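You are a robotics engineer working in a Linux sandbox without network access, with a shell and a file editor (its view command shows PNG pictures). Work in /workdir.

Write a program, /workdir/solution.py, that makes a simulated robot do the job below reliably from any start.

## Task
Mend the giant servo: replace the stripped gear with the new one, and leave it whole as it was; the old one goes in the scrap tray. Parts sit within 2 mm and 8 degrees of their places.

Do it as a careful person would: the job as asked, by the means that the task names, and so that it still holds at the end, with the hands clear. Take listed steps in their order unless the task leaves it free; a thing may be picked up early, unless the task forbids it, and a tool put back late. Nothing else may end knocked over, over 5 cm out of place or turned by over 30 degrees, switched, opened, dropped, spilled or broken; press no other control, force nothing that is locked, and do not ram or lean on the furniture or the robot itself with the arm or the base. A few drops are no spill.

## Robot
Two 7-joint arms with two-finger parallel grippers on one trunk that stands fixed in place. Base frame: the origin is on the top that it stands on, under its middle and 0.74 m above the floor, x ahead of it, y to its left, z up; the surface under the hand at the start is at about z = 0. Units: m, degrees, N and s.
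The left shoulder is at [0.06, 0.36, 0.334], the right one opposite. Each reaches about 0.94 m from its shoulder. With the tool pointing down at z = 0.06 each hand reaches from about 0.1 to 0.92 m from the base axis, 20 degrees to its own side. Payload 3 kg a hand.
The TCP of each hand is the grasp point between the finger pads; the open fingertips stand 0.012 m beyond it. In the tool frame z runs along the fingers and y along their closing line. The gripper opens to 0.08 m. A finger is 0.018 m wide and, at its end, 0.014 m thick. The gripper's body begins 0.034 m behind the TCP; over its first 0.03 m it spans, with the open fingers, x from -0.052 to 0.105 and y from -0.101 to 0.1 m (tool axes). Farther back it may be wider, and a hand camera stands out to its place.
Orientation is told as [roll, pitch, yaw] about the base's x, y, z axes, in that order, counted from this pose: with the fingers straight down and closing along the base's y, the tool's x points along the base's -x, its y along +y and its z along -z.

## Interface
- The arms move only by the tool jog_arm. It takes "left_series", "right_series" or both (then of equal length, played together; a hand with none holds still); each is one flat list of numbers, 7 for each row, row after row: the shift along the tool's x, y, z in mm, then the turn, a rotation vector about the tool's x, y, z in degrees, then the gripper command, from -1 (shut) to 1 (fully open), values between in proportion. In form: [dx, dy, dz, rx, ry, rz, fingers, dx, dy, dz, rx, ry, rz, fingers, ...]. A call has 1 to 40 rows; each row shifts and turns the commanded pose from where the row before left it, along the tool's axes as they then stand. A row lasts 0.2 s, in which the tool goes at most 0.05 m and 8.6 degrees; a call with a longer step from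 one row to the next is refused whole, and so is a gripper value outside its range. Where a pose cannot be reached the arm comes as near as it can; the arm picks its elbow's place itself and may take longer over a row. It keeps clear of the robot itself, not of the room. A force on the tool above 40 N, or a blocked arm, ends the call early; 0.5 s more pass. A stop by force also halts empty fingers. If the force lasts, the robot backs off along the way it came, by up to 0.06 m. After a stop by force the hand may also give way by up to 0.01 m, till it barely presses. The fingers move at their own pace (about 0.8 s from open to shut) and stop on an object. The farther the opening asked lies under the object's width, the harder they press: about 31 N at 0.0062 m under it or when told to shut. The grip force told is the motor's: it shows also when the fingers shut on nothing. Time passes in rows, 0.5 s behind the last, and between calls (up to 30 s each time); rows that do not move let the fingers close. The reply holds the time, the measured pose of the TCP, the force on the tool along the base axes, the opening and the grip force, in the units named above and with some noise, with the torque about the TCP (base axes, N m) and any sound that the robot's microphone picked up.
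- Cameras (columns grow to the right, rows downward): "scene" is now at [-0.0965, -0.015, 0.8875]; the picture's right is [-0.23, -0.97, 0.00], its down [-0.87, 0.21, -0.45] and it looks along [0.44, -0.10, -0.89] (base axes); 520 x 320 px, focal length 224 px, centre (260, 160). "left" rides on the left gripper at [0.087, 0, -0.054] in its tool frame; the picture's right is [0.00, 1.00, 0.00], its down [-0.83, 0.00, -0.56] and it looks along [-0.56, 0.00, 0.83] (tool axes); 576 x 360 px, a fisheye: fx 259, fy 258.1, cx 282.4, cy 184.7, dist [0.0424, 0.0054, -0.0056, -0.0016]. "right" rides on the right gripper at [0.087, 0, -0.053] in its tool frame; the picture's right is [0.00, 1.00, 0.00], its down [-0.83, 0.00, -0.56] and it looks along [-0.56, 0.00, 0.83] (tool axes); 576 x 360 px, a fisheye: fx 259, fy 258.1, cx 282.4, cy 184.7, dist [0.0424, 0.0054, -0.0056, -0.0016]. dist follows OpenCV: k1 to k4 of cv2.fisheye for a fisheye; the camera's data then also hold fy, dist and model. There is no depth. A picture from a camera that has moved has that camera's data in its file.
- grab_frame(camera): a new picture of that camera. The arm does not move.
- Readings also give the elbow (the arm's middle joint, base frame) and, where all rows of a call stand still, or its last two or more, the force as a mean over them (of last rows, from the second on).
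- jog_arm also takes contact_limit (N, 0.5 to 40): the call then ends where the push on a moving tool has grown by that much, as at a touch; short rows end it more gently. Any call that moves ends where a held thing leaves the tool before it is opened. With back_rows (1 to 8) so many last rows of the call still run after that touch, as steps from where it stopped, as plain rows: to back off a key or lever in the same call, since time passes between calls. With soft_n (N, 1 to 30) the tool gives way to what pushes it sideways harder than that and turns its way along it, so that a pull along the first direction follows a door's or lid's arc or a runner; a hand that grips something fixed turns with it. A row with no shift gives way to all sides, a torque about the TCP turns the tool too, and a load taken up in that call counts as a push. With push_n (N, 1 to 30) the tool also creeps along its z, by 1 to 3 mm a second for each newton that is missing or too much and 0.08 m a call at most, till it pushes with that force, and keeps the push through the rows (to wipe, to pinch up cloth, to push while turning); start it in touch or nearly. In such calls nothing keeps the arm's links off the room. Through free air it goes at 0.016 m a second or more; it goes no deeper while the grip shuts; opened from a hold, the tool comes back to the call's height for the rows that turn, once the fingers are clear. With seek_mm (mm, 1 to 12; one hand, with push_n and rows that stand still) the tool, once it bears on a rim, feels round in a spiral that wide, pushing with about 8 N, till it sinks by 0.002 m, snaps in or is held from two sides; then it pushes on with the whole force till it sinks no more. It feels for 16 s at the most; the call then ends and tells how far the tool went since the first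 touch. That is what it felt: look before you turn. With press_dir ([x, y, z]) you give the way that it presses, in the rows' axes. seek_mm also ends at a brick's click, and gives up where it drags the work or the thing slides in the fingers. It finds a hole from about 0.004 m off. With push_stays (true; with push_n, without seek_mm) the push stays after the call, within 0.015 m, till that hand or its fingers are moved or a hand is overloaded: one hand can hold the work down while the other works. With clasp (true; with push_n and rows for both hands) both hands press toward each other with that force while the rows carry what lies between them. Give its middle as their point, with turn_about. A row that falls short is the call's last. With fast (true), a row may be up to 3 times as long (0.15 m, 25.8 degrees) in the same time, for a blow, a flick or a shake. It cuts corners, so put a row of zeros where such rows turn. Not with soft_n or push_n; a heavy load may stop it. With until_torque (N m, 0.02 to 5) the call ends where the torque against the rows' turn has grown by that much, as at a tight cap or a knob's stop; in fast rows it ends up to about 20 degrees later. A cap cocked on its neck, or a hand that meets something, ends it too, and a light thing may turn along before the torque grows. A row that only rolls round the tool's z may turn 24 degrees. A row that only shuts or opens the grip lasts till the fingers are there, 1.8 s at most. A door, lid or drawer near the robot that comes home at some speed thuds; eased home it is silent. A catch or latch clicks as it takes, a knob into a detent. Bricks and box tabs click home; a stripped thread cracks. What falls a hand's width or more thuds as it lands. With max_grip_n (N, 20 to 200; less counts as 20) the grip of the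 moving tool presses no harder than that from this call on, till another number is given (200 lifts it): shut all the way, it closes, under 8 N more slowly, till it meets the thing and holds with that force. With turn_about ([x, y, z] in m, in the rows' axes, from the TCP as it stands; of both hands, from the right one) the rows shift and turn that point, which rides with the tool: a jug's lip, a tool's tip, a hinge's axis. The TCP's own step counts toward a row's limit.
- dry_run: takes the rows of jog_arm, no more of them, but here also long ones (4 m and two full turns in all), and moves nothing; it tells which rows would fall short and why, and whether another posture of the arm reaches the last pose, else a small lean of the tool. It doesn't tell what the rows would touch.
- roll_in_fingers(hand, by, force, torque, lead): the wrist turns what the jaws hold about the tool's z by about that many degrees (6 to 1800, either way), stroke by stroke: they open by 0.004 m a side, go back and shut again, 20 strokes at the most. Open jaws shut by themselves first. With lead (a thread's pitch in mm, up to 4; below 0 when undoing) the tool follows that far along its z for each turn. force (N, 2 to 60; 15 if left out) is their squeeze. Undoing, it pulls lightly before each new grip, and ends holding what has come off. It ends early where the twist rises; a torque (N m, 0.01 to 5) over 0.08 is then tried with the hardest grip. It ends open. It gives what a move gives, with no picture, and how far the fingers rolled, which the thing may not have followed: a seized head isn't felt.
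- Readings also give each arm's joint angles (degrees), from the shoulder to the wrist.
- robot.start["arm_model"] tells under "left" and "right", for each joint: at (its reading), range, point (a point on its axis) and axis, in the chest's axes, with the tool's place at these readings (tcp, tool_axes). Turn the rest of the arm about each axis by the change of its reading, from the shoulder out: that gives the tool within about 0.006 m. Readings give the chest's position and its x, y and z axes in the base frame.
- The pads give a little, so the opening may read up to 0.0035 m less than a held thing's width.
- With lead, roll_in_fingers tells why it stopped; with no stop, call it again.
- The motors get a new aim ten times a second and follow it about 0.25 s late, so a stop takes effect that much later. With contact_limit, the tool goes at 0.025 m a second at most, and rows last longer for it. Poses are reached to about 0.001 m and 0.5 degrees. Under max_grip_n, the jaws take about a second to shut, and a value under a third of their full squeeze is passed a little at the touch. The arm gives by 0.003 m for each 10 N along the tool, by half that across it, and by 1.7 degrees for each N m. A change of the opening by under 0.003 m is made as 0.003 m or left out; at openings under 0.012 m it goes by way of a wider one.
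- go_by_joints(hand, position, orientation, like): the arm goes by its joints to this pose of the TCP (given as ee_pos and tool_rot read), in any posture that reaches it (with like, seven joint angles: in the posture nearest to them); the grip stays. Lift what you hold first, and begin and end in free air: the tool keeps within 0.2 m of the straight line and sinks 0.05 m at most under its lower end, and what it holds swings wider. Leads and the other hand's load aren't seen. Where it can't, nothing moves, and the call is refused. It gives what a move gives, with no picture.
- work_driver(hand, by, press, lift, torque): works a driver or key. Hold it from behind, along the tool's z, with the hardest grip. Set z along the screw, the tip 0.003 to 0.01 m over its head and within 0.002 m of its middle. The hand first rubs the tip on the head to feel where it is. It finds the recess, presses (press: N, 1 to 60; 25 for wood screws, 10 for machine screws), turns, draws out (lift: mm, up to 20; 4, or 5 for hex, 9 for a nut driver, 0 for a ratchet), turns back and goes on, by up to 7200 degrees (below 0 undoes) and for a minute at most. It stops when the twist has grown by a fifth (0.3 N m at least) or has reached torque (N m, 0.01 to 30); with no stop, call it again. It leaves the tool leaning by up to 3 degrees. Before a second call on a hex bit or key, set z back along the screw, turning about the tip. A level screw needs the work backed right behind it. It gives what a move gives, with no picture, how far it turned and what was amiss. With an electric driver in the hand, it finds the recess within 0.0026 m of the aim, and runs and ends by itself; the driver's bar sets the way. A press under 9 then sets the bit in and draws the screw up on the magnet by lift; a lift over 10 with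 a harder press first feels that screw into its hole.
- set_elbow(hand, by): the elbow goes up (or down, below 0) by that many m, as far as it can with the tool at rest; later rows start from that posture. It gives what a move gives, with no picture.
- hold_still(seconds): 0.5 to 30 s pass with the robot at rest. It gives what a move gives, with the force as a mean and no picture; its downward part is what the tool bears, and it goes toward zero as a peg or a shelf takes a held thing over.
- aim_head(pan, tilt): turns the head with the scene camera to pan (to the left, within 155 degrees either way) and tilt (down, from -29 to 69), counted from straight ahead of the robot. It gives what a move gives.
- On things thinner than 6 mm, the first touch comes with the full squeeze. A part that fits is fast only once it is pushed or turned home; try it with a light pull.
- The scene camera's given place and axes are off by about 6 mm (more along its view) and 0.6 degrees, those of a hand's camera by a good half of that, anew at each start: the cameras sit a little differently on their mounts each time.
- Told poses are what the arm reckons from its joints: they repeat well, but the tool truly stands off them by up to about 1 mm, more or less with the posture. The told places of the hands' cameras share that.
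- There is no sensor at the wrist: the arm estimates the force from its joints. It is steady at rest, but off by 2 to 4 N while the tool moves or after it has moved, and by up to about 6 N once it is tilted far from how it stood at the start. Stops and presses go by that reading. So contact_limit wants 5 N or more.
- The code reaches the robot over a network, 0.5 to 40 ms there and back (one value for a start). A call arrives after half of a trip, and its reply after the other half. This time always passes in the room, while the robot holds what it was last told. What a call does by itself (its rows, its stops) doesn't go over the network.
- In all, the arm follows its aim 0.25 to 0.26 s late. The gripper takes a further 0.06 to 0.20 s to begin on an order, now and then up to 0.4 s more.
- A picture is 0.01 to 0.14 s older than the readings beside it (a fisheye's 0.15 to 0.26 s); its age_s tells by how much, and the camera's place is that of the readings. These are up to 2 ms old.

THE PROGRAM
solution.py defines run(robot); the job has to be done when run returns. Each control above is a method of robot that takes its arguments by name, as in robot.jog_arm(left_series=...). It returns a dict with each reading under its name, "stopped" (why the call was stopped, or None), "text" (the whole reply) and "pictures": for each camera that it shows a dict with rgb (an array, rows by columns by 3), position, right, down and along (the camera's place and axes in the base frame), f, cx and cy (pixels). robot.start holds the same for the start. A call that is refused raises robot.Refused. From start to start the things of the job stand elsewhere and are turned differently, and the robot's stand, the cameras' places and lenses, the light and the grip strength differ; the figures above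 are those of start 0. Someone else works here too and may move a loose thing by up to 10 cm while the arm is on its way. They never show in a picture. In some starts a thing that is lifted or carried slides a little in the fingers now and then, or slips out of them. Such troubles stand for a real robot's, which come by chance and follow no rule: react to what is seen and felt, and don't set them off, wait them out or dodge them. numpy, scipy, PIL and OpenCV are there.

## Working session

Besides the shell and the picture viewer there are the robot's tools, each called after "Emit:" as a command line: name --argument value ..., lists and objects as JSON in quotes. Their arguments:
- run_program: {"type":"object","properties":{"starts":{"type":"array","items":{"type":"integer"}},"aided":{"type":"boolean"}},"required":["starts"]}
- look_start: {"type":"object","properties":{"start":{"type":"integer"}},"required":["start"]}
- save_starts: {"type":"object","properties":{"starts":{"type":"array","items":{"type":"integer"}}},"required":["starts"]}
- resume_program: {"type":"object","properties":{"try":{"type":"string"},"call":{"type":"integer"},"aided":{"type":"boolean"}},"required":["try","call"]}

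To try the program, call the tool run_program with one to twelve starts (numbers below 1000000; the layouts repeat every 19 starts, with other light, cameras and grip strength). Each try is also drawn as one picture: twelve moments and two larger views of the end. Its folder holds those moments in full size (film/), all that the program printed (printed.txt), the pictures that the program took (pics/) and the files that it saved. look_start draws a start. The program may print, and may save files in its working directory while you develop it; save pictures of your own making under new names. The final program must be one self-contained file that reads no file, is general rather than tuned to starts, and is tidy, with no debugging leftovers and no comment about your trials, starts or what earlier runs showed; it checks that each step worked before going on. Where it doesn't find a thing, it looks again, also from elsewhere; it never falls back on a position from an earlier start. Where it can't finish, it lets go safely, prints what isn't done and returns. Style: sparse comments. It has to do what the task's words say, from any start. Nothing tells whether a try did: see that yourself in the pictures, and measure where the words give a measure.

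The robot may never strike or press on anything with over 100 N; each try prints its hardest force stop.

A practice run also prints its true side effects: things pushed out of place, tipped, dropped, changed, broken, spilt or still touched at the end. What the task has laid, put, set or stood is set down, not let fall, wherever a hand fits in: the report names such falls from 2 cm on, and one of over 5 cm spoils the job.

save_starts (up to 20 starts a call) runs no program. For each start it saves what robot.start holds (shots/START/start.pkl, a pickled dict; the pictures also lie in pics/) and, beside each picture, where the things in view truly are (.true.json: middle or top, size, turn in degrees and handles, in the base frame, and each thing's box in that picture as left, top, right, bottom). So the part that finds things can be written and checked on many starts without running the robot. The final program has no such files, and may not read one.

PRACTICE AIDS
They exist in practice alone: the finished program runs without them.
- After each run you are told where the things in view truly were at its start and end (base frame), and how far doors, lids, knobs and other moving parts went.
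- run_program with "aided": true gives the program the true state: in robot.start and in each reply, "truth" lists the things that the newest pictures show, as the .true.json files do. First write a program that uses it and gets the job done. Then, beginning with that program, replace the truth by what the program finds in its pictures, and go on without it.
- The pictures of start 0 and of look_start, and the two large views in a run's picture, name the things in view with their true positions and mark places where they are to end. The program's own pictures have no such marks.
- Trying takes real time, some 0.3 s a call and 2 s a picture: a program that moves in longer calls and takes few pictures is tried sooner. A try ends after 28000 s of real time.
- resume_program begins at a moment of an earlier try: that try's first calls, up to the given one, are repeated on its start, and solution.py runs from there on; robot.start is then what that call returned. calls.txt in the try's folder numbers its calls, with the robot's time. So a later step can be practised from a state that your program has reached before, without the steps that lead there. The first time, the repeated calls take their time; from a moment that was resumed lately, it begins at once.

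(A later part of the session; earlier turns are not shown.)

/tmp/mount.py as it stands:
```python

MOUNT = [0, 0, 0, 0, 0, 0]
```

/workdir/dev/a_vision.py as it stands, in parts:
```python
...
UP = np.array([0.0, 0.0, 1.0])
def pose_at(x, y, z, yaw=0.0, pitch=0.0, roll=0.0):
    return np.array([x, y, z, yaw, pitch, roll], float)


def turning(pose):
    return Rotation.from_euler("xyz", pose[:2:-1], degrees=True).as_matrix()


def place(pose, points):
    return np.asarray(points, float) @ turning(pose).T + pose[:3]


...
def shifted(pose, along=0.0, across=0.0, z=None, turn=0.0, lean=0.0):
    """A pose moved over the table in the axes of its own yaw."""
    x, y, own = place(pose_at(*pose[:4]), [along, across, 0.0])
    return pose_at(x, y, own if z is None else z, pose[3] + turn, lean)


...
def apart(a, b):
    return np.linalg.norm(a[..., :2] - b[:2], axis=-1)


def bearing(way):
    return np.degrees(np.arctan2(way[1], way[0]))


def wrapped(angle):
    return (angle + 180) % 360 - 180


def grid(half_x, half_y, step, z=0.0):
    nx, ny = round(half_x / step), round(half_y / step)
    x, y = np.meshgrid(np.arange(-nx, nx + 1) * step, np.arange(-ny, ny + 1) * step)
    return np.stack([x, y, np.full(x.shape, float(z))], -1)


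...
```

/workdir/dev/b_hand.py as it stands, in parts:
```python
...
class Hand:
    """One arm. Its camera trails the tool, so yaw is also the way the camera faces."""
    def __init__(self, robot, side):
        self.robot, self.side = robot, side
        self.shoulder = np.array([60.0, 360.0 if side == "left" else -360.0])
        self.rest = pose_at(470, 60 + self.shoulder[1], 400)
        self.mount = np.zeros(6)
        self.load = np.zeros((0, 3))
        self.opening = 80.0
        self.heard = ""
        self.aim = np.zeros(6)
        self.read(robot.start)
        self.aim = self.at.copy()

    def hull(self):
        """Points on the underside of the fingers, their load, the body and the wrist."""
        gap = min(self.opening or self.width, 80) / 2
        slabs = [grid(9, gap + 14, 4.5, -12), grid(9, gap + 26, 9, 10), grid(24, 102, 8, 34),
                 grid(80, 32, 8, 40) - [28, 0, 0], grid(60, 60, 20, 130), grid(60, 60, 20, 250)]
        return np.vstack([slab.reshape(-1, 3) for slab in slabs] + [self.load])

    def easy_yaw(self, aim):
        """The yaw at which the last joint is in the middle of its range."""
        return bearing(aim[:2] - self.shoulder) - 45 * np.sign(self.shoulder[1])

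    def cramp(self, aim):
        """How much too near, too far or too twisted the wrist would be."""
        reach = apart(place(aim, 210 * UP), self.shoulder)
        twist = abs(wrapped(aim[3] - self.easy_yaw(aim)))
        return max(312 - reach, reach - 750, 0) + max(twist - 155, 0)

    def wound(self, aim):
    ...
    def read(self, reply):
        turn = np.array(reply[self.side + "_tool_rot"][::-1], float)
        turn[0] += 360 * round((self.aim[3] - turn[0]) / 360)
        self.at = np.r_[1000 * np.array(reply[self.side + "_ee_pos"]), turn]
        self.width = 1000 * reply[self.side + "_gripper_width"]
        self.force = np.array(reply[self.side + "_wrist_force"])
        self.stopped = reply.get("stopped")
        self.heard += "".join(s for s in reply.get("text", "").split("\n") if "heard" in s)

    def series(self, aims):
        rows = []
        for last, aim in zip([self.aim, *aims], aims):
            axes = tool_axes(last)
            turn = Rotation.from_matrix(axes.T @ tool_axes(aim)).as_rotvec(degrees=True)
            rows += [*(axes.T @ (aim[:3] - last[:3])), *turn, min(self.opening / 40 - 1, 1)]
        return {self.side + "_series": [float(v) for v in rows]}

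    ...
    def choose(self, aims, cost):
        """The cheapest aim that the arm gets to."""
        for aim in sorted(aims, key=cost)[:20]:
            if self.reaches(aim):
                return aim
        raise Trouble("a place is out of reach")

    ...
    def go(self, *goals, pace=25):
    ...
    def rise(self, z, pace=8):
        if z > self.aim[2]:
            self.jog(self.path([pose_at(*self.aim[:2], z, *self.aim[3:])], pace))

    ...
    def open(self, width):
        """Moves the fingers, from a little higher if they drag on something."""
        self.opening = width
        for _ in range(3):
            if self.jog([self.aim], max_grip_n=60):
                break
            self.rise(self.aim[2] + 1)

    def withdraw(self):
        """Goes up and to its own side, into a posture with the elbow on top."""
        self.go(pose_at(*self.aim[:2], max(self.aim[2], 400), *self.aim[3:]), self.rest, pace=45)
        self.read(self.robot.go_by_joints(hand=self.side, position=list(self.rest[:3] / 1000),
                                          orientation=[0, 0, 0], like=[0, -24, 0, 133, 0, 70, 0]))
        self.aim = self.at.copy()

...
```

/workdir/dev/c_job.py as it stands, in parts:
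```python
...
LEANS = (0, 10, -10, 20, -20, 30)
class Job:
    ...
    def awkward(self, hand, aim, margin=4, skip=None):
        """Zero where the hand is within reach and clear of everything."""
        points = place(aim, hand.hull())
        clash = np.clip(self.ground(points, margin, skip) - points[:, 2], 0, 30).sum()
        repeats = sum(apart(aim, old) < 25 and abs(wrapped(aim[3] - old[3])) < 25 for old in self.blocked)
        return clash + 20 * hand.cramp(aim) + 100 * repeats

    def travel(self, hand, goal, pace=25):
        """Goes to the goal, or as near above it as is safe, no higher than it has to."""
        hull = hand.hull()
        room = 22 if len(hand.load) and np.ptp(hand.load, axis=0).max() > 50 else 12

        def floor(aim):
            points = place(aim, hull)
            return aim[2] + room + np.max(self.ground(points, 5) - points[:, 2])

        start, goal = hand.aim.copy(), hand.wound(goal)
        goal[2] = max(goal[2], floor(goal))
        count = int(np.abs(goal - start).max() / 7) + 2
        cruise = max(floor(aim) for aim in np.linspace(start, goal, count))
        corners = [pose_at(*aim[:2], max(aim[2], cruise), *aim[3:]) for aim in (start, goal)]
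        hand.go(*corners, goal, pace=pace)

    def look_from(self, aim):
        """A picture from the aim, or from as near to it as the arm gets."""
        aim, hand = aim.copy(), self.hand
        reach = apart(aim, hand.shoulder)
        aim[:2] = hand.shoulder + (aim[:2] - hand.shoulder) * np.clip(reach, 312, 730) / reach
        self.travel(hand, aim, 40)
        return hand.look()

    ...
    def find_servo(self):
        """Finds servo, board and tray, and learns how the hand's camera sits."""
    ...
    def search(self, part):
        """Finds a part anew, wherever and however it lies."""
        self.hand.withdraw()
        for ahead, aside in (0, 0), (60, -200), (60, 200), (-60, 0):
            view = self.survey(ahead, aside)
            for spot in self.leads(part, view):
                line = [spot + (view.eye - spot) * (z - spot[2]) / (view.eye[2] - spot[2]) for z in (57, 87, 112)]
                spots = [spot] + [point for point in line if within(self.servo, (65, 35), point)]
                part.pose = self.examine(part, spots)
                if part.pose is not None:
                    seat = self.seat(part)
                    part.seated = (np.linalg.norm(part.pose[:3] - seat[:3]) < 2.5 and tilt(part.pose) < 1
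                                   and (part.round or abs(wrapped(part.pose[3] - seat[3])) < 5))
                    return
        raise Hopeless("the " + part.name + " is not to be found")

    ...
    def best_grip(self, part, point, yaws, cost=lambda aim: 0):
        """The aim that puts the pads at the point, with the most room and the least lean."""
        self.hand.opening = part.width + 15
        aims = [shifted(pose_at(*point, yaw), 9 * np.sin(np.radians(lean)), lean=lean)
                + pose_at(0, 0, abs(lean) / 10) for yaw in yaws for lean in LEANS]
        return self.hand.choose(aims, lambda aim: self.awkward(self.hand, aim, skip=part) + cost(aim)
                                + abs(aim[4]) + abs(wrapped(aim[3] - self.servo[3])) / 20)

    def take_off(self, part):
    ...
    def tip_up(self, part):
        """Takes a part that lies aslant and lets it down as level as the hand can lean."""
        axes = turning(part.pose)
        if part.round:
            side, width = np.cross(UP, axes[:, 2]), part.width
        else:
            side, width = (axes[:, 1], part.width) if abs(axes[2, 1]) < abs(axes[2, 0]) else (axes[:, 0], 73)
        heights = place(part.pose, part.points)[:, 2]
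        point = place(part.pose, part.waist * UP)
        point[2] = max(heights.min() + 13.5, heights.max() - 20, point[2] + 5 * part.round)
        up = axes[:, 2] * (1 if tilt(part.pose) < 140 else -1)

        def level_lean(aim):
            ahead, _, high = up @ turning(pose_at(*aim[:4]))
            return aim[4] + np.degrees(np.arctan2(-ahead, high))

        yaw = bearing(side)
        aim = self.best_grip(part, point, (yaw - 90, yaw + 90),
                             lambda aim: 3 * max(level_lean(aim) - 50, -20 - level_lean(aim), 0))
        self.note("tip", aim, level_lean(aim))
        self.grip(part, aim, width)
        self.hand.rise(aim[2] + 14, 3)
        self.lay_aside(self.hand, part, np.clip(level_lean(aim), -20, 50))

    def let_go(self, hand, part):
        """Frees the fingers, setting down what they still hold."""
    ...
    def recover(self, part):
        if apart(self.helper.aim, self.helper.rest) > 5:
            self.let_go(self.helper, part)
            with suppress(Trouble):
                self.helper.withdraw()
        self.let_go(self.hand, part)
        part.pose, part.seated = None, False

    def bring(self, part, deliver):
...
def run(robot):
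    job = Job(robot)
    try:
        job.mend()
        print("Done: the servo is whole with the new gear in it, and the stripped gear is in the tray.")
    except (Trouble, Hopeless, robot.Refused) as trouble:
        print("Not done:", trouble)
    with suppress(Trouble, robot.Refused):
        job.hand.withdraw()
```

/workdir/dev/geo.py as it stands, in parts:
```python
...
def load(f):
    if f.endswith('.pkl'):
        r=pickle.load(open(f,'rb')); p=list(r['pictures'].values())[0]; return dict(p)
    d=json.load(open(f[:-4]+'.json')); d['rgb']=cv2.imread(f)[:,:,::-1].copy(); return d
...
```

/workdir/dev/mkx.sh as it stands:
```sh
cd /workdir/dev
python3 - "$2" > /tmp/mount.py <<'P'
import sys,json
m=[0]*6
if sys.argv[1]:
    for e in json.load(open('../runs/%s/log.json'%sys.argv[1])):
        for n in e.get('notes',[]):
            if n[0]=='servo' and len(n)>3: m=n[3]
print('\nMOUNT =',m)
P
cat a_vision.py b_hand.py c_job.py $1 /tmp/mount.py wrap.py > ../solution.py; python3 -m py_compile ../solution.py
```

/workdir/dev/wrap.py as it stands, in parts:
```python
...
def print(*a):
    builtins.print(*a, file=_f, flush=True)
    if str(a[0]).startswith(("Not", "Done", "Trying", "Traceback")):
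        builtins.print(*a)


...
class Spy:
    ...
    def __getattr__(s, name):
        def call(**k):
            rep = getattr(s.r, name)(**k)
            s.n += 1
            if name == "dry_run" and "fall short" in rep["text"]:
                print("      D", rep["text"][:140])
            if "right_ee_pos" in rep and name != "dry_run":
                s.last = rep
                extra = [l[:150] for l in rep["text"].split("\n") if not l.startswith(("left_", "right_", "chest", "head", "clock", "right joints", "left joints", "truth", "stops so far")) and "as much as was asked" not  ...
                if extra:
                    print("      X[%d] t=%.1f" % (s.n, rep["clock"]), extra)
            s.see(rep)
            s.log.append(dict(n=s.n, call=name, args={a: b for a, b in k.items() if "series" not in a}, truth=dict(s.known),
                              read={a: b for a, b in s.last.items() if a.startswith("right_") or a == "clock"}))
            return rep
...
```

Emit:
run_program --starts '[3,7]' --aided true

```text
start 3: the program ran to its end; ended at 371 s after 244 calls; force stops 0; side effects: none; picture: runs/025_start3/film.png
truly, at the start (base frame, m): new gear middle [0.205, -0.09, 0.03], turned -90.0 degrees; gear cover middle [0.225, 0.06, 0.083], turned -90.0 degrees; servo wheel middle [0.225, 0.041, 0.107], turned -90.0 degrees; scrap tray top [0.305, -0.19, 0.019], turned -90.0 degrees; giant servo leaflet middle [0.54, 0.023, 0.133], turned -87.0 degrees; spares box leaflet middle [0.864, 0.62, 0.273], turned -90.0 degrees; scrap tray middle [0.305, -0.19, 0.026], turned -90.0 degrees; club t-shirt middle [0.394, -0.415, 0.035], its own corners (two of the hem, then the upper outer ends) [[0.313, -0.41, 0.002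], [0.389, -0.392, 0.001], [0.41, -0.513, 0.001], [0.333, -0.342, 0.003]], the middle of its top edge [0.486, -0.468, 0.002], 17% lying open
truly, at the end (base frame, m): gear cover middle [0.225, 0.06, 0.083], turned -90.0 degrees; servo wheel middle [0.225, 0.041, 0.107], turned -90.0 degrees; stripped gear middle [0.303, -0.189, 0.024], turned 179.0 degrees; scrap tray top [0.305, -0.188, 0.019], turned -90.0 degrees; club t-shirt middle [0.394, -0.415, 0.035], its own corners (two of the hem, then the upper outer ends) [[0.313, -0.41, 0.002], [0.389, -0.392, 0.001], [0.41, -0.513, 0.001], [0.333, -0.342, 0.003]], the middle of its top edge [0.486, -0.468, 0.002], 17% lying open; carbon arm middle [0.609, -0.635, 0.213], turned -176.0 degrees; scrap tray middle [0.305, -0.188, 0.026], turned -90.0 degrees
Trying again: the new gear is not in the fingers
Done: the servo is whole with the new gear in it, and the stripped gear is in the tray.

start 7: the program ran to its end; ended at 31 s after 16 calls; force stops 0; side effects: pressed on far rack with the arm or base; picture: runs/025_start7/film.png
truly, at the start (base frame, m): new gear middle [0.255, -0.04, 0.03], turned -90.0 degrees; output gear middle [0.275, 0.091, 0.096], turned -90.0 degrees; gear cover middle [0.275, 0.11, 0.083], turned -90.0 degrees; servo wheel middle [0.275, 0.091, 0.107], turned -90.0 degrees; scrap tray top [0.355, -0.14, 0.019], turned -90.0 degrees; scrap tray middle [0.355, -0.14, 0.026], turned -90.0 degrees; giant servo leaflet middle [0.565, 0.125, 0.133], turned -94.0 degrees; club t-shirt middle [0.444, -0.365, 0.035], its own corners (two of the hem, then the upper outer ends) [[0.363, -0.361, 0.002], [0.439, -0.342, 0.001], [0.46, -0.463, 0.001], [0.383,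 -0.292, 0.003]], the middle of its top edge [0.535, -0.418, 0.002], 17% lying open; servo board middle [0.315, 0.11, 0.015], turned -90.0 degrees; giant servo middle [0.275, 0.11, 0.054], turned -90.0 degrees
truly, at the end (base frame, m): new gear middle [0.255, -0.04, 0.03], turned -90.0 degrees; gear cover middle [0.275, 0.11, 0.083], turned -90.0 degrees; servo wheel middle [0.275, 0.091, 0.107], turned -90.0 degrees; scrap tray top [0.355, -0.14, 0.019], turned -90.0 degrees; scrap tray middle [0.355, -0.14, 0.026], turned -90.0 degrees; giant servo leaflet middle [0.565, 0.125, 0.133], turned -94.0 degrees; giant servo middle [0.275, 0.11, 0.054], turned -90.0 degrees; servo board middle [0.315, 0.11, 0.015], turned -90.0 degrees
Not done: stopped in row 15 (right hand): the arm was blocked (upper arm on something outside); the commanded pose is now the measured one
```

```bash
cd /workdir; cat > dev/el.py <<'E'
import sys,json,numpy as np
np.set_printoptions(precision=0,suppress=True,linewidth=220)
L=json.load(open(sys.argv[1]+'/log.json'));a,b=int(sys.argv[2]),int(sys.argv[3])
for e in L:
    if a<=e['n']<=b and e['call'] in('jog_arm','go_by_joints','set_elbow'):
        r=e['read'];print(e['n'],e['call'][:4],np.array(r['right_ee_pos'])*1000,np.array(r['right_tool_rot']),'q',np.array(r['right_joint angles']),'elbow',np.array(r['right_elbow'])*1000)
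E
python3 dev/el.py runs/025_start7 0 30; python3 dev/el.py runs/025_start3 0 45; grep -v "T\[" runs/025_start3/dev.txt | cut -c1-200 | head -120
```

```text
1 jog_ [ 510. -141.  290.] [0. 0. 0.] q [-12.  -7.  38. 131.   5.  54.  22.] elbow [  99. -317.  655.]
2 go_b [ 510. -141.  290.] [0. 0. 0.] q [-12.  -7.  38. 131.   5.  54.  22.] elbow [  99. -317.  655.]
3 jog_ [295. 103. 330.] [0. 0. 0.] q [ -1. -10.  61. 124.  10.  61.  56.] elbow [  44. -287.  652.]
5 jog_ [304.  99. 145.] [  0.   0. -29.] q [ 10.  20.  50. 133. -26.  37. 109.] elbow [ 203. -269.  613.]
7 jog_ [282.  91. 146.] [ 0.  0. 91.] q [ -9.  34.  72. 134. -48.  46.   6.] elbow [ 267. -314.  582.]
9 jog_ [260.  98. 145.] [  -0.    0. -149.] q [ -13.   53.   81.  132.  -65.   60. -102.] elbow [ 331. -341.  515.]
11 jog_ [282. 111. 201.] [ 0. -0. 91.] q [-13.  31.  80. 130. -40.  52.   2.] elbow [ 250. -320.  596.]
13 jog_ [281. 141. 146.] [ 0. -0. 91.] q [  2.  37.  65. 125. -47.  48.   6.] elbow [ 275. -276.  565.]
15 jog_ [381. -81. 395.] [-0.  0. 42.] q [-71.  46. 127. 131. -35.  82.  30.] elbow [ 185. -519.  590.]
16 jog_ [387. -86. 397.] [-0.  0. 39.] q [-72.  45. 127. 131. -35.  82.  32.] elbow [ 182. -519.  592.]
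1 jog_ [ 619. -176.  332.] [0. 0. 0.] q [ 14.   7.   5. 110.  -1.  63.  19.] elbow [ 175. -325.  638.]
2 go_b [ 619. -176.  332.] [0. 0. 0.] q [ 14.   7.   5. 110.  -1.  63.  19.] elbow [ 175. -325.  638.]
3 jog_ [264.  58. 330.] [0. 0. 0.] q [ 33. -16.  29. 134.   9.  60.  57.] elbow [  23. -336.  658.]
5 jog_ [246.  47. 145.] [  0.   0. -31.] q [ 29.   4.  36. 148.  -4.  30.  99.] elbow [ 112. -276.  645.]
7 jog_ [224.  39. 145.] [-0.  0. 90.] q [ 26.   1.  41. 150.  -2.  29. -21.] elbow [  97. -281.  649.]
9 jog_ [202.  47. 145.] [   0.    0. -150.] q [  26.    1.   44.  151.   -2.   29. -137.] elbow [  92. -280.  649.]
11 jog_ [224.  60. 201.] [-0. -0. 89.] q [ 23.  -6.  47. 146.   7.  39. -26.] elbow [  56. -297.  654.]
13 jog_ [224.  90. 146.] [-0. -0. 90.] q [ 23.  10.  45. 141. -14.  32. -10.] elbow [ 141. -262.  635.]
15 jog_ [ 470. -301.  401.] [0. 0. 0.] q [-12. -27.  17. 135.   8.  72.   1.] elbow [  -8. -322.  651.]
16 go_b [ 470. -300.  400.] [0. 0. 0.] q [  2. -26.   6. 135.   3.  71.   6.] elbow [  -5. -354.  654.]
17 jog_ [251.  56. 319.] [-0. -0. -0.] q [ 18. -20.  44. 136.  16.  60.  53.] elbow [ -10. -322.  651.]
19 jog_ [213. -88. 121.] [ -0.  -0. -14.] q [ 22. -16.  48. 170.  30.  23.  54.] elbow [   6. -316.  653.]
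21 jog_ [212. -87. 122.] [ -0.   0. 106.] q [ 42. -13.  24. 172.  14.  21. -54.] elbow [  40. -333.  659.]
23 jog_ [212. -88. 121.] [   0.   -0. -134.] q [  61.  -12.    0.  172.    0.   20. -165.] elbow [  67. -347.  660.]
25 jog_ [ 348. -190.  149.] [-0. -0.  0.] q [  6. -16.  28. 168.  16.  28.  19.] elbow [  36. -323.  658.]
27 jog_ [227.  91. 142.] [-0.  0. 90.] q [ 26.  11.  42. 141. -14.  32. -11.] elbow [ 142. -258.  633.]
29 jog_ [227.  42. 135.] [-0.  0. 90.] q [ 23.   4.  44. 150.  -6.  27. -18.] elbow [ 113. -276.  645.]
30 jog_ [225.  43. 135.] [-0.  0. 90.] q [ 23.   4.  44. 150.  -6.  28. -18.] elbow [ 113. -275.  645.]
31 jog_ [225.  42. 134.] [-0.  0. 90.] q [ 23.   4.  44. 150.  -6.  27. -18.] elbow [ 112. -276.  645.]
32 jog_ [226.  42. 135.] [-0.  0. 90.] q [ 23.   4.  44. 150.  -6.  27. -18.] elbow [ 113. -276.  645.]
33 jog_ [226.  42. 112.] [-0.  0. 90.] q [ 25.   9.  40. 150. -15.  24. -12.] elbow [ 139. -265.  636.]
34 jog_ [226.  42. 115.] [-0.  0. 90.] q [ 24.   8.  41. 150. -13.  25. -13.] elbow [ 136. -266.  638.]
35 jog_ [225.  42. 115.] [-0.  0. 90.] q [ 24.   8.  41. 150. -13.  25. -13.] elbow [ 135. -267.  638.]
36 jog_ [226.  42. 115.] [-0.  0. 90.] q [ 24.   8.  41. 150. -14.  25. -13.] elbow [ 136. -266.  638.]
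37 jog_ [226.  42. 115.] [-0.  0. 90.] q [ 24.   8.  41. 150. -13.  25. -13.] elbow [ 136. -266.  638.]
38 jog_ [226.  42. 131.] [-0.  0. 90.] q [ 23.   5.  43. 150.  -8.  27. -17.] elbow [ 117. -274.  644.]
40 jog_ [238. -50.  39.] [-0.  0. 90.] q [ 28.  16.  22. 159. -43.   9.   2.] elbow [ 187. -258.  617.]
41 jog_ [238. -51.  30.] [-0.  0. 90.] q [ 31.  18.  18. 158. -47.   8.   5.] elbow [ 194. -249.  610.]
42 jog_ [238. -51.  30.] [-0.  0. 90.] q [ 31.  18.  18. 158. -47.   8.   5.] elbow [ 194. -249.  610.]
43 jog_ [238. -51.  54.] [-0.  0. 90.] q [ 23.  13.  29. 160. -36.  11.  -4.] elbow [ 173. -270.  627.]
44 jog_ [226.  91. 144.] [-0.  0. 90.] q [ 18.  12.  50. 141. -18.  33.  -8.] elbow [ 153. -264.  632.]
[4] rough [223.72  59.44   0.    92.52   0.     0.  ] [223.72  59.44   0.    89.52   0.     0.  ] 0.787 [261.22  54.94  15.     0.     0.     0.  ] 0.374
[14] servo [225.69  60.9    0.    90.18   0.     0.  ] 0.828 [ 0.    3.18 -3.72 -0.04  0.26 -0.6 ]
[18] lead new gear [207.22 -95.06  22.  ] 0.994
[24] examined new gear [205.79 -89.23  29.81] 0.441 0.837 0.732 [205. -90.  30. -90.   0.]
[26] tray [ 303.22 -191.06   37.      0.      0.      0.  ] 0.783
[28] servo [225.33  61.18   0.    90.22   0.     0.  ] 0.967
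[37] gripped [225.7  42.3 115.   90.1   0.1  -0.1] [  0.01   0.   -14.  ] 30.9 [-1.   0.5  1.6]
      X[38] t=66.6 ['heard: pop']
[41] down True [ 1.48 -1.04  0.58 -0.12  0.4  -0.1 ] 30.9
[45] servo [225.69  61.17   0.    90.17   0.     0.  ] 0.966
[54] gripped [224.8  61.4  86.3  90.3   0.2   0. ] [ -0.17  -0.   -17.3 ] 34.5 [-3.7 -0.4  1.9]
[55] rock 0 [ 0.37 -0.42  0.    0.13  0.2   0.  ] [-4.1  1.8 -4.3] 
      X[56] t=88.2 ['heard: pop']
[56] rock 1 [ 1.27 -0.42  3.    0.13  0.1   2.6 ] [-2.1 -2.1  0.5] heard: pop
[61] down True [ 1.78 -0.74 -0.03  0.13  0.2   0.  ] 34.5
[65] servo [225.57  60.67   0.    90.34   0.     0.  ] 0.946
[74] gripped [225.3  41.5  97.9  90.3   0.2   0.1] [  0.31  -0.   -12.9 ] 26.4 [-2.4  0.2  0.8]
[78] down True [ 1.98 -0.14  0.45 -0.04  0.2   0.1 ] 26.4
[82] servo [225.86  60.51   0.    90.35   0.     0.  ] 0.943
[89] gripped [225.3  60.4  91.9  90.3   0.2   0.1] [  0.16  -0.   -12.9 ] 26.4 [-4.2  1.3 -0.3]
[93] down True [ 2.48  0.16 -0.35  0.05  0.3  -0.1 ] 26.4
[97] servo [225.69  60.77   0.    90.35   0.     0.  ] 0.938
[103] gripped [225.1  79.4  87.   90.3   0.3  -0.1] [  0.33  -0.   -13.  ] 26.1 [-3.   0.9  0.1]
[107] down True [ 2.18  0.06 -1.45  0.   -0.1  -0.4 ] 26.1
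[111] tray [ 306.22 -188.06   37.      0.      0.      0.  ] 0.804
[117] examined stripped gear [ 303.56 -188.74   23.89] 5.949 0.822 0.935 [ 303. -190.   24.  179.    0.]
    measure new gear [0.2 0.  0.  0.  0.  0. ] 15.84
[127] gripped [212.1 -83.3  42.7  45.4  29.5  -0.1] [  1.4    0.   -19.76] 8.1 [4.2 6.3 1.8]
Trying again: the new gear is not in the fingers
[127] SLIP new gear the new gear is not in the fingers [212.1 -83.3  42.7  45.4  29.5  -0.1]
[131] down True [ 1.18  0.06  2.16 -0.15  0.5  -0.2 ] 8.1
[139] lead new gear [ 237.22 -139.06   22.  ] 0.975
[145] examined new gear [ 238.41 -141.17   19.89] 0.618 0.868 0.751 [ 238. -142.   20.  -67.    0.]
    measure new gear [-0.2 -0.2  0.   0.   0.   0. ] 14.58
[157] gripped [ 240.7 -140.4   30.1   30.5   10.    -0.1] [  0.03   0.   -15.33] 25.8 [-0.8  0.6 -0.3]
[161] insert 0 [ 0.34  0.1  11.5  -0.05  0.    0.3 ] [-1.2  0.9  3. ]
      X[162] t=254.9 ['the right tool went since the first touch: [-0.0007, -0.0005, -0.0125]', 'stopped in row 2 (right hand): it sank and bears again, or is held from two sides; the commanded pose i
[162] insert 0 [-0.76 -0.3  -1.   -0.05 -0.1   0.1 ] [-1.8  1.6  1.5]
[166] servo [225.73  60.77   0.    90.34   0.     0.  ] 0.931
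    measure new gear [ 0.2 -0.6  0.   0.   0.   0. ] 9.26
    measure brass gear [1.   0.41 0.   0.   0.   0.  ] 12.69
[175] gripped [299.8 -78.8  27.5  90.3  -0.1   0.1] [ -0.63   0.   -12.5 ] 26.4 [-0.4  0.4  0.5]
[181] insert 0 [-0.42  0.4  10.7  -0.04 -0.1   0.1 ] [-0.8  0.9  1. ]
      X[182] t=281.4 ['the right tool went since the first touch: [-0.0002, -0.0005, -0.0108]', 'stopped in row 2 (right hand): it sank and bears again, or is held from two sides; the commanded pose i
[182] insert 0 [-0.52  0.1  -0.1   0.06 -0.3   0.  ] [-1.2  0.8  0.3]
[186] servo [225.68  60.5    0.    90.36   0.     0.  ] 0.935
    measure brass gear [ 0.2 -0.4  0.   0.   0.   0. ] 7.49
    measure output gear [ 1.2  -0.39  0.    0.    0.    0.  ] 14.15
[192] gripped [299.4 -30.4  27.9  90.4  -0.1   0.1] [  0.05   0.   -12.9 ] 26.4 [-1.9  1.5  1.6]
[198] insert 0 [ 0.1   0.65  6.5   0.04 -0.1   0.1 ] [-1.4 -0.9  0.8]
      X[199] t=305.2 ['the right tool went since the first touch: [-0.0006, -0.0007, -0.0066]', 'stopped in row 2 (right hand): it sank and bears again, or is held from two sides; the commanded pose i
[199] insert 0 [-0.9  -0.25 -0.6   0.04 -0.1   0.1 ] [-0.9  1.9  2. ]
[203] servo [225.73  60.7    0.    90.32   0.     0.  ] 0.94
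    measure output gear [ 0.  -0.6  0.   0.   0.   0. ] 10.82
    measure cover [ 1.04 -0.34  0.    0.4   0.    0.  ] 0.72
[212] gripped [298.4 148.5  33.2  90.9  -0.1   0.1] [  0.09  -0.   -18.2 ] 34.5 [-0.5  0.3  1.1]
[215] insert 0 [-0.53 -0.01  1.2   0.08 -0.2   0.  ] [-1.8 -0.2  2.3]
      X[216] t=333.6 ['heard: snap']
[216] press [-0.63 -0.41 -0.1   0.08 -0.4  -0.1 ] [-1.2  0.2  1.4] heard: snap
[220] servo [225.78  60.79   0.    90.39   0.     0.  ] 0.962
    measure cover [ 0.12 -0.51  0.    0.34  0.    0.  ] 0.75
    measure wheel [ 1.07 -0.18  0.    2.22  0.    0.  ] 0.93
[231] gripped [238.7 -51.5  28.7  90.4  -0.4  -0.1] [  0.03   0.   -13.7 ] 30.6 [-1.3  1.2  0.4]
[237] insert 0 [-1.11  0.55  0.6   0.01 -0.4   0.  ] [-2.3  0.   4.1]
      X[238] t=361.2 ['heard: snap']
[238] press [-1.81  0.65 -1.2   0.01 -0.3   0.  ] [-3.6 -0.3  4.9] heard: snap
[242] servo [225.77  60.63   0.    90.39   0.     0.  ] 0.966
    measure wheel [0.27 0.02 0.   1.32 0.   0.  ] 0.98
Done: the servo is whole with the new gear in it, and the stripped gear is in the tray.
END t=371 calls=244 {'new gear': [225, 78, 79, -9.0, 0], 'gear cover': [225, 60, 83, -90.0, 0], 'servo wheel': [225, 41, 107, -90.0, 0], 'giant servo leaflet': [540, 23, 133, -87.0, 0], 'scrap tray': 
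```

View /workdir/runs/025_start7/film.png

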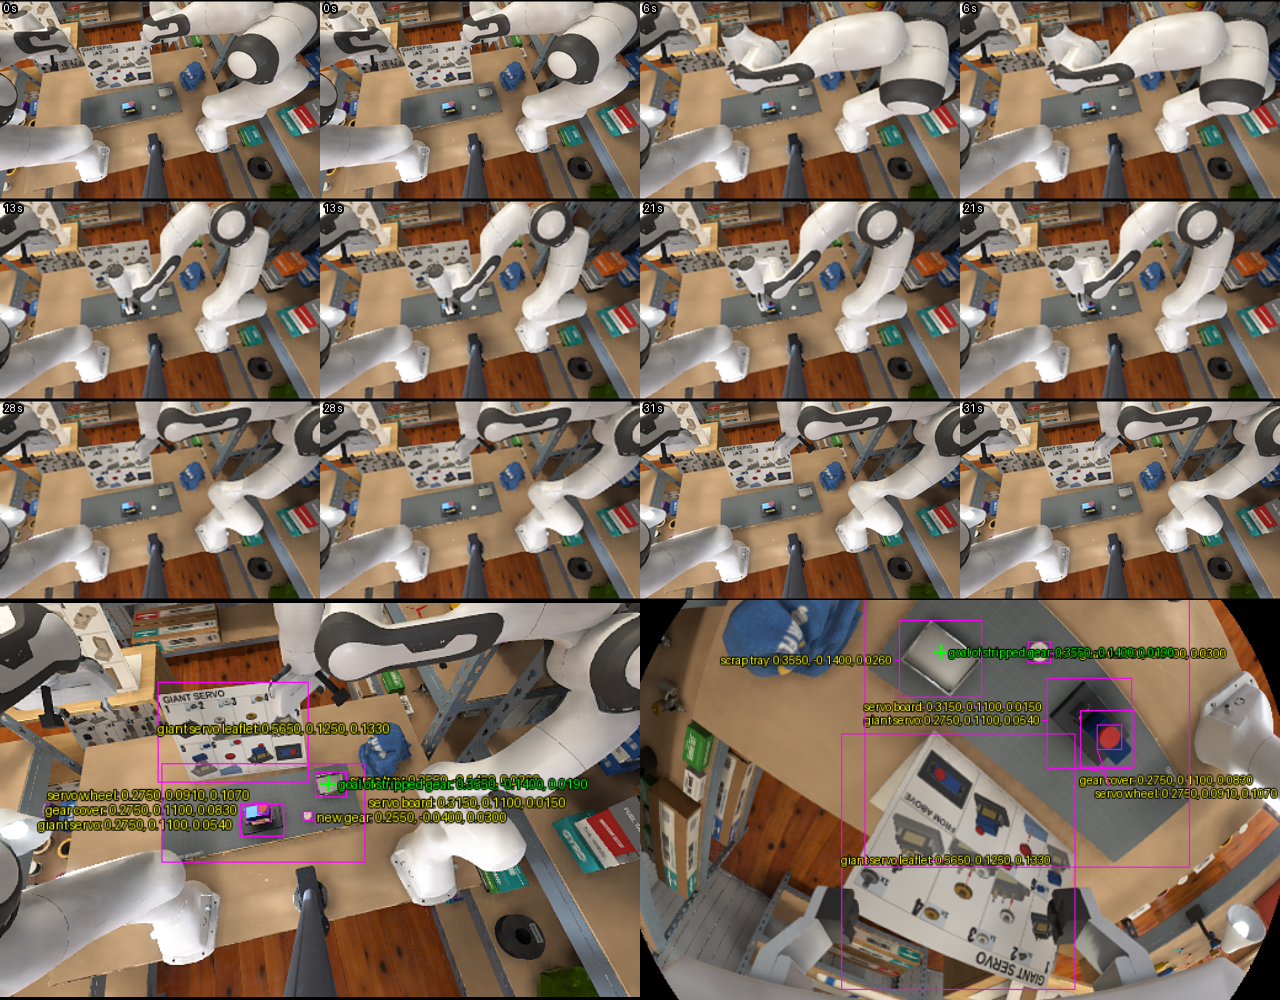

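```bash
cd /workdir; cat > dev/x3.py <<'E'


def run(robot):
    h = Hand(robot, "right")

    def show(tag):
        r = robot.last
        print(tag, h.at, np.array(r["right_joint angles"]), 1000 * np.array(r["right_elbow"]), r["clock"])

    def up():
        rep = robot.set_elbow(hand="right", by=0.2)
        h.read(rep)
        show("elbow")
    show("start")
    up()
    up()
    for goal in [pose_at(304, 99, 145, -30), pose_at(260, 98, 145, 210), pose_at(330, -120, 150, 0), pose_at(380, -20, 120, 90), pose_at(300, 200, 120, 90)]:
        h.go(goal, pace=40)
        show("go")
        up()
    h.go(pose_at(240, -50, 150, 90), pace=40)
    up()
    for yaw in (90, 0):
        for z in (28, 40, 60, 80, 120):
            ok = []
            for reach in range(320, 255, -5):
                g = pose_at(60 + reach * 0.5, -360 + reach * 0.866, z, yaw)
                far = pose_at(60 + 360 * 0.5, -360 + 360 * 0.866, z, yaw)
                t = robot.r.dry_run(**h.series([far, g]))["text"]
                if "fall short" in t:
                    print(yaw, z, reach, t[:150])
                    break
E
sh dev/mkx.sh x3.py
```

```text
(no output)
```

Emit:
resume_program --try "runs/025_start7" --call 13 --aided true

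```text
start 7: the program ran to its end; ended at 58 s after 144 calls; force stops 0; side effects: none; picture: runs/026_start7/film.png
truly, at the start (base frame, m): new gear middle [0.255, -0.04, 0.03], turned -90.0 degrees; output gear middle [0.275, 0.091, 0.096], turned -90.0 degrees; gear cover middle [0.275, 0.11, 0.083], turned -90.0 degrees; servo wheel middle [0.275, 0.091, 0.107], turned -90.0 degrees; scrap tray top [0.355, -0.14, 0.019], turned -90.0 degrees; scrap tray middle [0.355, -0.14, 0.026], turned -90.0 degrees; giant servo leaflet middle [0.565, 0.125, 0.133], turned -94.0 degrees; club t-shirt middle [0.444, -0.365, 0.035], its own corners (two of the hem, then the upper outer ends) [[0.363, -0.361, 0.002], [0.439, -0.342, 0.001], [0.46, -0.463, 0.001], [0.383, -0.292, 0.003]], the middle of its top edge [0.535, -0.418, 0.002], 17% lying open; servo board middle [0.315, 0.11, 0.015], turned -90.0 degrees; giant servo middle [0.275, 0.11, 0.054], turned -90.0 degrees
truly, at the end (base frame, m): new gear middle [0.255, -0.04, 0.03], turned -90.0 degrees; gear cover middle [0.275, 0.11, 0.084], turned -91.0 degrees; servo wheel middle [0.275, 0.091, 0.107], turned 3.0 degrees; scrap tray top [0.355, -0.14, 0.019], turned -90.0 degrees; scrap tray middle [0.355, -0.14, 0.026], turned -90.0 degrees; giant servo middle [0.275, 0.11, 0.054], turned -90.0 degrees; servo board middle [0.315, 0.11, 0.015], turned -90.0 degrees; giant servo leaflet middle [0.565, 0.125, 0.133], turned -94.0 degrees; club t-shirt middle [0.444, -0.365, 0.035], its own corners (two of the hem, then the upper outer ends) [[0.363, -0.361, 0.002], [0.439, -0.342, 0.001], [0.46, -0.463, 0.001], [0.383, -0.292, 0.003]], the middle of its top edge [0.535, -0.418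, 0.002], 17% lying open
```

```bash
cd /workdir; ls runs | tail -2; grep -v "T\[" runs/026*/dev.txt | cut -c1-260
```

```text
025_start7
026_start7
start [280.7 140.8 145.7  91.1  -0.1   0. ] [  2.3  37.   65.1 124.8 -46.9  48.3   6.4] [ 274.9 -276.   565. ] 22.2
      X[1] t=23.6 ['right hand out of reach, approached as far as the arm can: row 1']
elbow [280.8 140.8 145.8  91.   -0.1   0.1] [ 32.3  19.4  33.5 127.4 -17.3  37.5 -12.9] [ 179.  -231.1  609. ] 23.6
      X[2] t=24.9 ['right hand out of reach, approached as far as the arm can: row 1']
elbow [281.1 140.7 145.6  91.   -0.1   0.1] [ 54.7  16.4  11.3 127.9  -5.2  36.1 -21.3] [ 143.2 -214.1  613.9] 24.9
go [304.1  98.6 145.4 -30.1   0.1   0. ] [ 65.9  12.4  -3.8 133.6   1.6  33.9  90.9] [ 126.2 -227.   625. ] 28.9
      X[4] t=29.7 ['right hand out of reach, approached as far as the arm can: row 1']
elbow [304.   98.7 145.4 -30.1   0.1   0. ] [ 65.9  12.5  -3.8 133.6   1.6  33.9  90.9] [ 126.2 -227.   625. ] 29.7
go [260.2  98.1 145.7 209.9  -0.1   0. ] [  42.4   10.7   23.4  137.4   -7.7   33.  -138.1] [ 135.9 -246.   630. ] 36.5
      X[6] t=37.3 ['right hand out of reach, approached as far as the arm can: row 1']
elbow [260.2  98.1 145.7 209.9  -0.1   0. ] [  42.4   10.7   23.4  137.4   -7.7   33.  -138. ] [ 135.9 -246.   630. ] 37.3
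go [ 330.  -120.1  150.7    0.     0.1    0. ] [ 26.3 -11.2  16.9 163.    7.2  27.9  36.6] [  64.1 -331.1  659. ] 43.2
      X[8] t=44.0 ['right hand out of reach, approached as far as the arm can: row 1']
elbow [ 329.9 -120.1  150.7    0.     0.1    0. ] [ 26.3 -11.1  16.9 163.    7.1  27.9  36.5] [  64.1 -331.1  659. ] 44.0
go [380.6 -20.4 121.1  89.9   0.3   0.1] [ 27.7   9.7  18.1 143.7  -6.7  27.5 -38.4] [ 164.1 -276.9  632.1] 47.2
      X[10] t=48.0 ['right hand out of reach, approached as far as the arm can: row 1']
elbow [380.6 -20.4 121.1  89.9   0.3   0.1] [ 27.7   9.7  18.1 143.7  -6.7  27.5 -38.4] [ 164.1 -276.9  632.1] 48.0
      X[11] t=50.1 ['heard: pop']
go [300.9 200.4 120.9  89.9   0.3   0.1] [ 49.4  28.7  17.8 113.7 -13.3  39.9 -14.4] [ 184.  -176.   572.9] 50.1
      X[12] t=51.0 ['right hand out of reach, approached as far as the arm can: row 1']
elbow [301.1 200.2 121.   89.9   0.3   0.1] [ 49.4  28.7  17.8 113.7 -13.3  39.8 -14.4] [ 184.  -176.   572.9] 51.0
      X[14] t=54.1 ['right hand out of reach, approached as far as the arm can: row 1']
elbow [239.8 -49.5 151.5  89.9   0.1   0. ] [ 41.1 -11.9  20.9 163.4   9.   28.1 -36.3] [  48. -331.  659.] 54.1
END t=54 calls=14 {'new gear': [255, -40, 30, -90.0, 0], 'output gear': [275, 91, 96, 2.0, 0], 'gear cover': [275, 110, 84, -91.0, 0], 'servo wheel': [275, 91, 107, 3.0, 0], 'giant servo': [275, 110, 54, -90.0, 0], 'giant servo leaflet': [565, 125, 133, -94.0,
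```

```bash
cd /workdir; python3 - <<'E'
s=open('dev/b_hand.py').read()
s=s.replace('''        slabs = [grid(9, gap + 14, 4.5, -12), grid(9, gap + 26, 9, 10), grid(24, 102, 8, 34),
                 grid(80, 32, 8, 40) - [28, 0, 0], grid(60, 60, 20, 130), grid(60, 60, 20, 250)]
''','''        slabs = [grid(9, 7, 3, -12) + [0, side * (gap + 7), 0] for side in (-1, 1)]
        slabs += [grid(9, gap + 26, 9, 10), grid(24, 102, 8, 34), grid(80, 32, 8, 40) - [28, 0, 0],
                  grid(60, 60, 20, 130), grid(60, 60, 20, 250)]
''')
s=s.replace('''        reach = apart(place(aim, 210 * UP), self.shoulder)
        twist = abs(wrapped(aim[3] - self.easy_yaw(aim)))
        return max(312 - reach, reach - 750, 0) + max(twist - 155, 0)
''','''        wrist = place(aim, 210 * UP)
        reach = np.hypot(max(apart(wrist, self.shoulder) - 88, 0), wrist[2] - self.shoulder[2])
        twist = abs(wrapped(aim[3] - self.easy_yaw(aim)))
        return max(224 - reach, reach - 670, 0) + max(twist - 155, 0)
''')
s=s.replace('''np.array([60.0, 360.0 if side == "left" else -360.0])''','''np.array([60.0, 360.0 if side == "left" else -360.0, 334.0])''')
s=s.replace("bearing(aim[:2] - self.shoulder)","bearing(aim[:3] - self.shoulder)")
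s=s.replace('''        self.force = np''','''        self.elbow = 1000 * np.array(reply[self.side + "_elbow"])
        self.force = np''')
s=s.replace('''    def withdraw(self):
        """Goes up and to its own side, into a posture with the elbow on top."""
        self.go(pose_at(*self.aim[:2], max(self.aim[2], 400), *self.aim[3:]), self.rest, pace=45)
''','''    def raise_elbow(self):
        """Keeps the elbow on top of the arm, from where it tends to wander sideways."""
        for _ in range(4):
            side = np.cross(UP, place(self.at, 210 * UP) - self.shoulder)
            if abs((self.elbow - self.shoulder) @ side) < 50 * np.linalg.norm(side):
                break
            self.read(self.robot.set_elbow(hand=self.side, by=0.2))

    def withdraw(self):
        """Goes up and to its own side, into its resting posture."""
        self.raise_elbow()
        self.go(pose_at(*self.aim[:2], max(self.aim[2], 400), *self.aim[3:]), self.rest, pace=45)
''')
open('dev/b_hand.py','w').write(s)
s=open('dev/c_job.py').read()
s=s.replace('''        hand.go(*corners, goal, pace=pace)
''','''        hand.go(*corners, goal, pace=pace)
        hand.raise_elbow()
''')
s=s.replace('''        reach = apart(aim, hand.shoulder)
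        aim[:2] = hand.shoulder + (aim[:2] - hand.shoulder) * np.clip(reach, 312, 730) / reach
''','''        reach = apart(aim, hand.shoulder)
        aim[:2] += (aim[:2] - hand.shoulder[:2]) * (np.clip(reach, 320, 730) / reach - 1)
''')
s=s.replace('''        self.hand.withdraw()
        for ahead, aside in (0, 0), (60''','''        for ahead, aside in (0, 0), (60''')
s=s.replace('''        self.hand.opening = part.width + 15
        aims = [shifted(pose_at(*point, yaw), 9 * np.sin(np.radians(lean)), lean=lean)
                + pose_at(0, 0, abs(lean) / 10) for yaw in yaws for lean in LEANS]
        return self.hand.choose(aims, lambda aim: self.awkward(self.hand, aim, skip=part) + cost(aim)
                                + abs(aim[4]) + abs(wrapped(aim[3] - self.servo[3])) / 20)
''','''        self.hand.opening, aims = part.width + 15, []
        for yaw in yaws:
            for lean in LEANS:
                aim = pose_at(*point, yaw, lean)
                aim[:2] -= (turning(aim) @ [np.clip(lean / 4, -5, 5), 0, -12])[:2]
                aim[2] -= (turning(aim) @ [9 * np.sign(lean), 0, -12])[2] + 12
                aims.append(aim)
        return self.hand.choose(aims, lambda aim: self.awkward(self.hand, aim, skip=part) + cost(aim)
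                                + aim[4] ** 2 / 10 + abs(wrapped(aim[3] - self.servo[3])) / 20)
''')
s=s.replace('''                             lambda aim: 3 * max(level_lean''','''                             lambda aim: 6 * max(level_lean''')
s=s.replace('''        if apart(self.helper.aim, self.helper.rest) > 5:
            self.let_go(self.helper, part)
            with suppress(Trouble):
                self.helper.withdraw()
        self.let_go(self.hand, part)
''','''        if apart(self.helper.aim, self.helper.rest) > 5:
            self.let_go(self.helper, part)
            self.helper.withdraw()
        self.let_go(self.hand, part)
        if abs(self.hand.aim[5]) > 10:
            self.hand.withdraw()
''')
s=s.replace('''        self.helper.withdraw()
        self.find_servo()
''','''        self.helper.withdraw()
        self.hand.raise_elbow()
        self.find_servo()
''')
s=s.replace('''        job.hand.withdraw()
''','''        job.hand.rise(300, 25)
''')
open('dev/c_job.py','w').write(s)
s=open('dev/wrap.py').read()
s=s.replace('''and "as much as was asked" not in l]''','''and "as much as was asked" not in l and name != "set_elbow"]''')
open('dev/wrap.py','w').write(s)
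E
sh dev/mk.sh
```

```text
1256 ../solution.py
```

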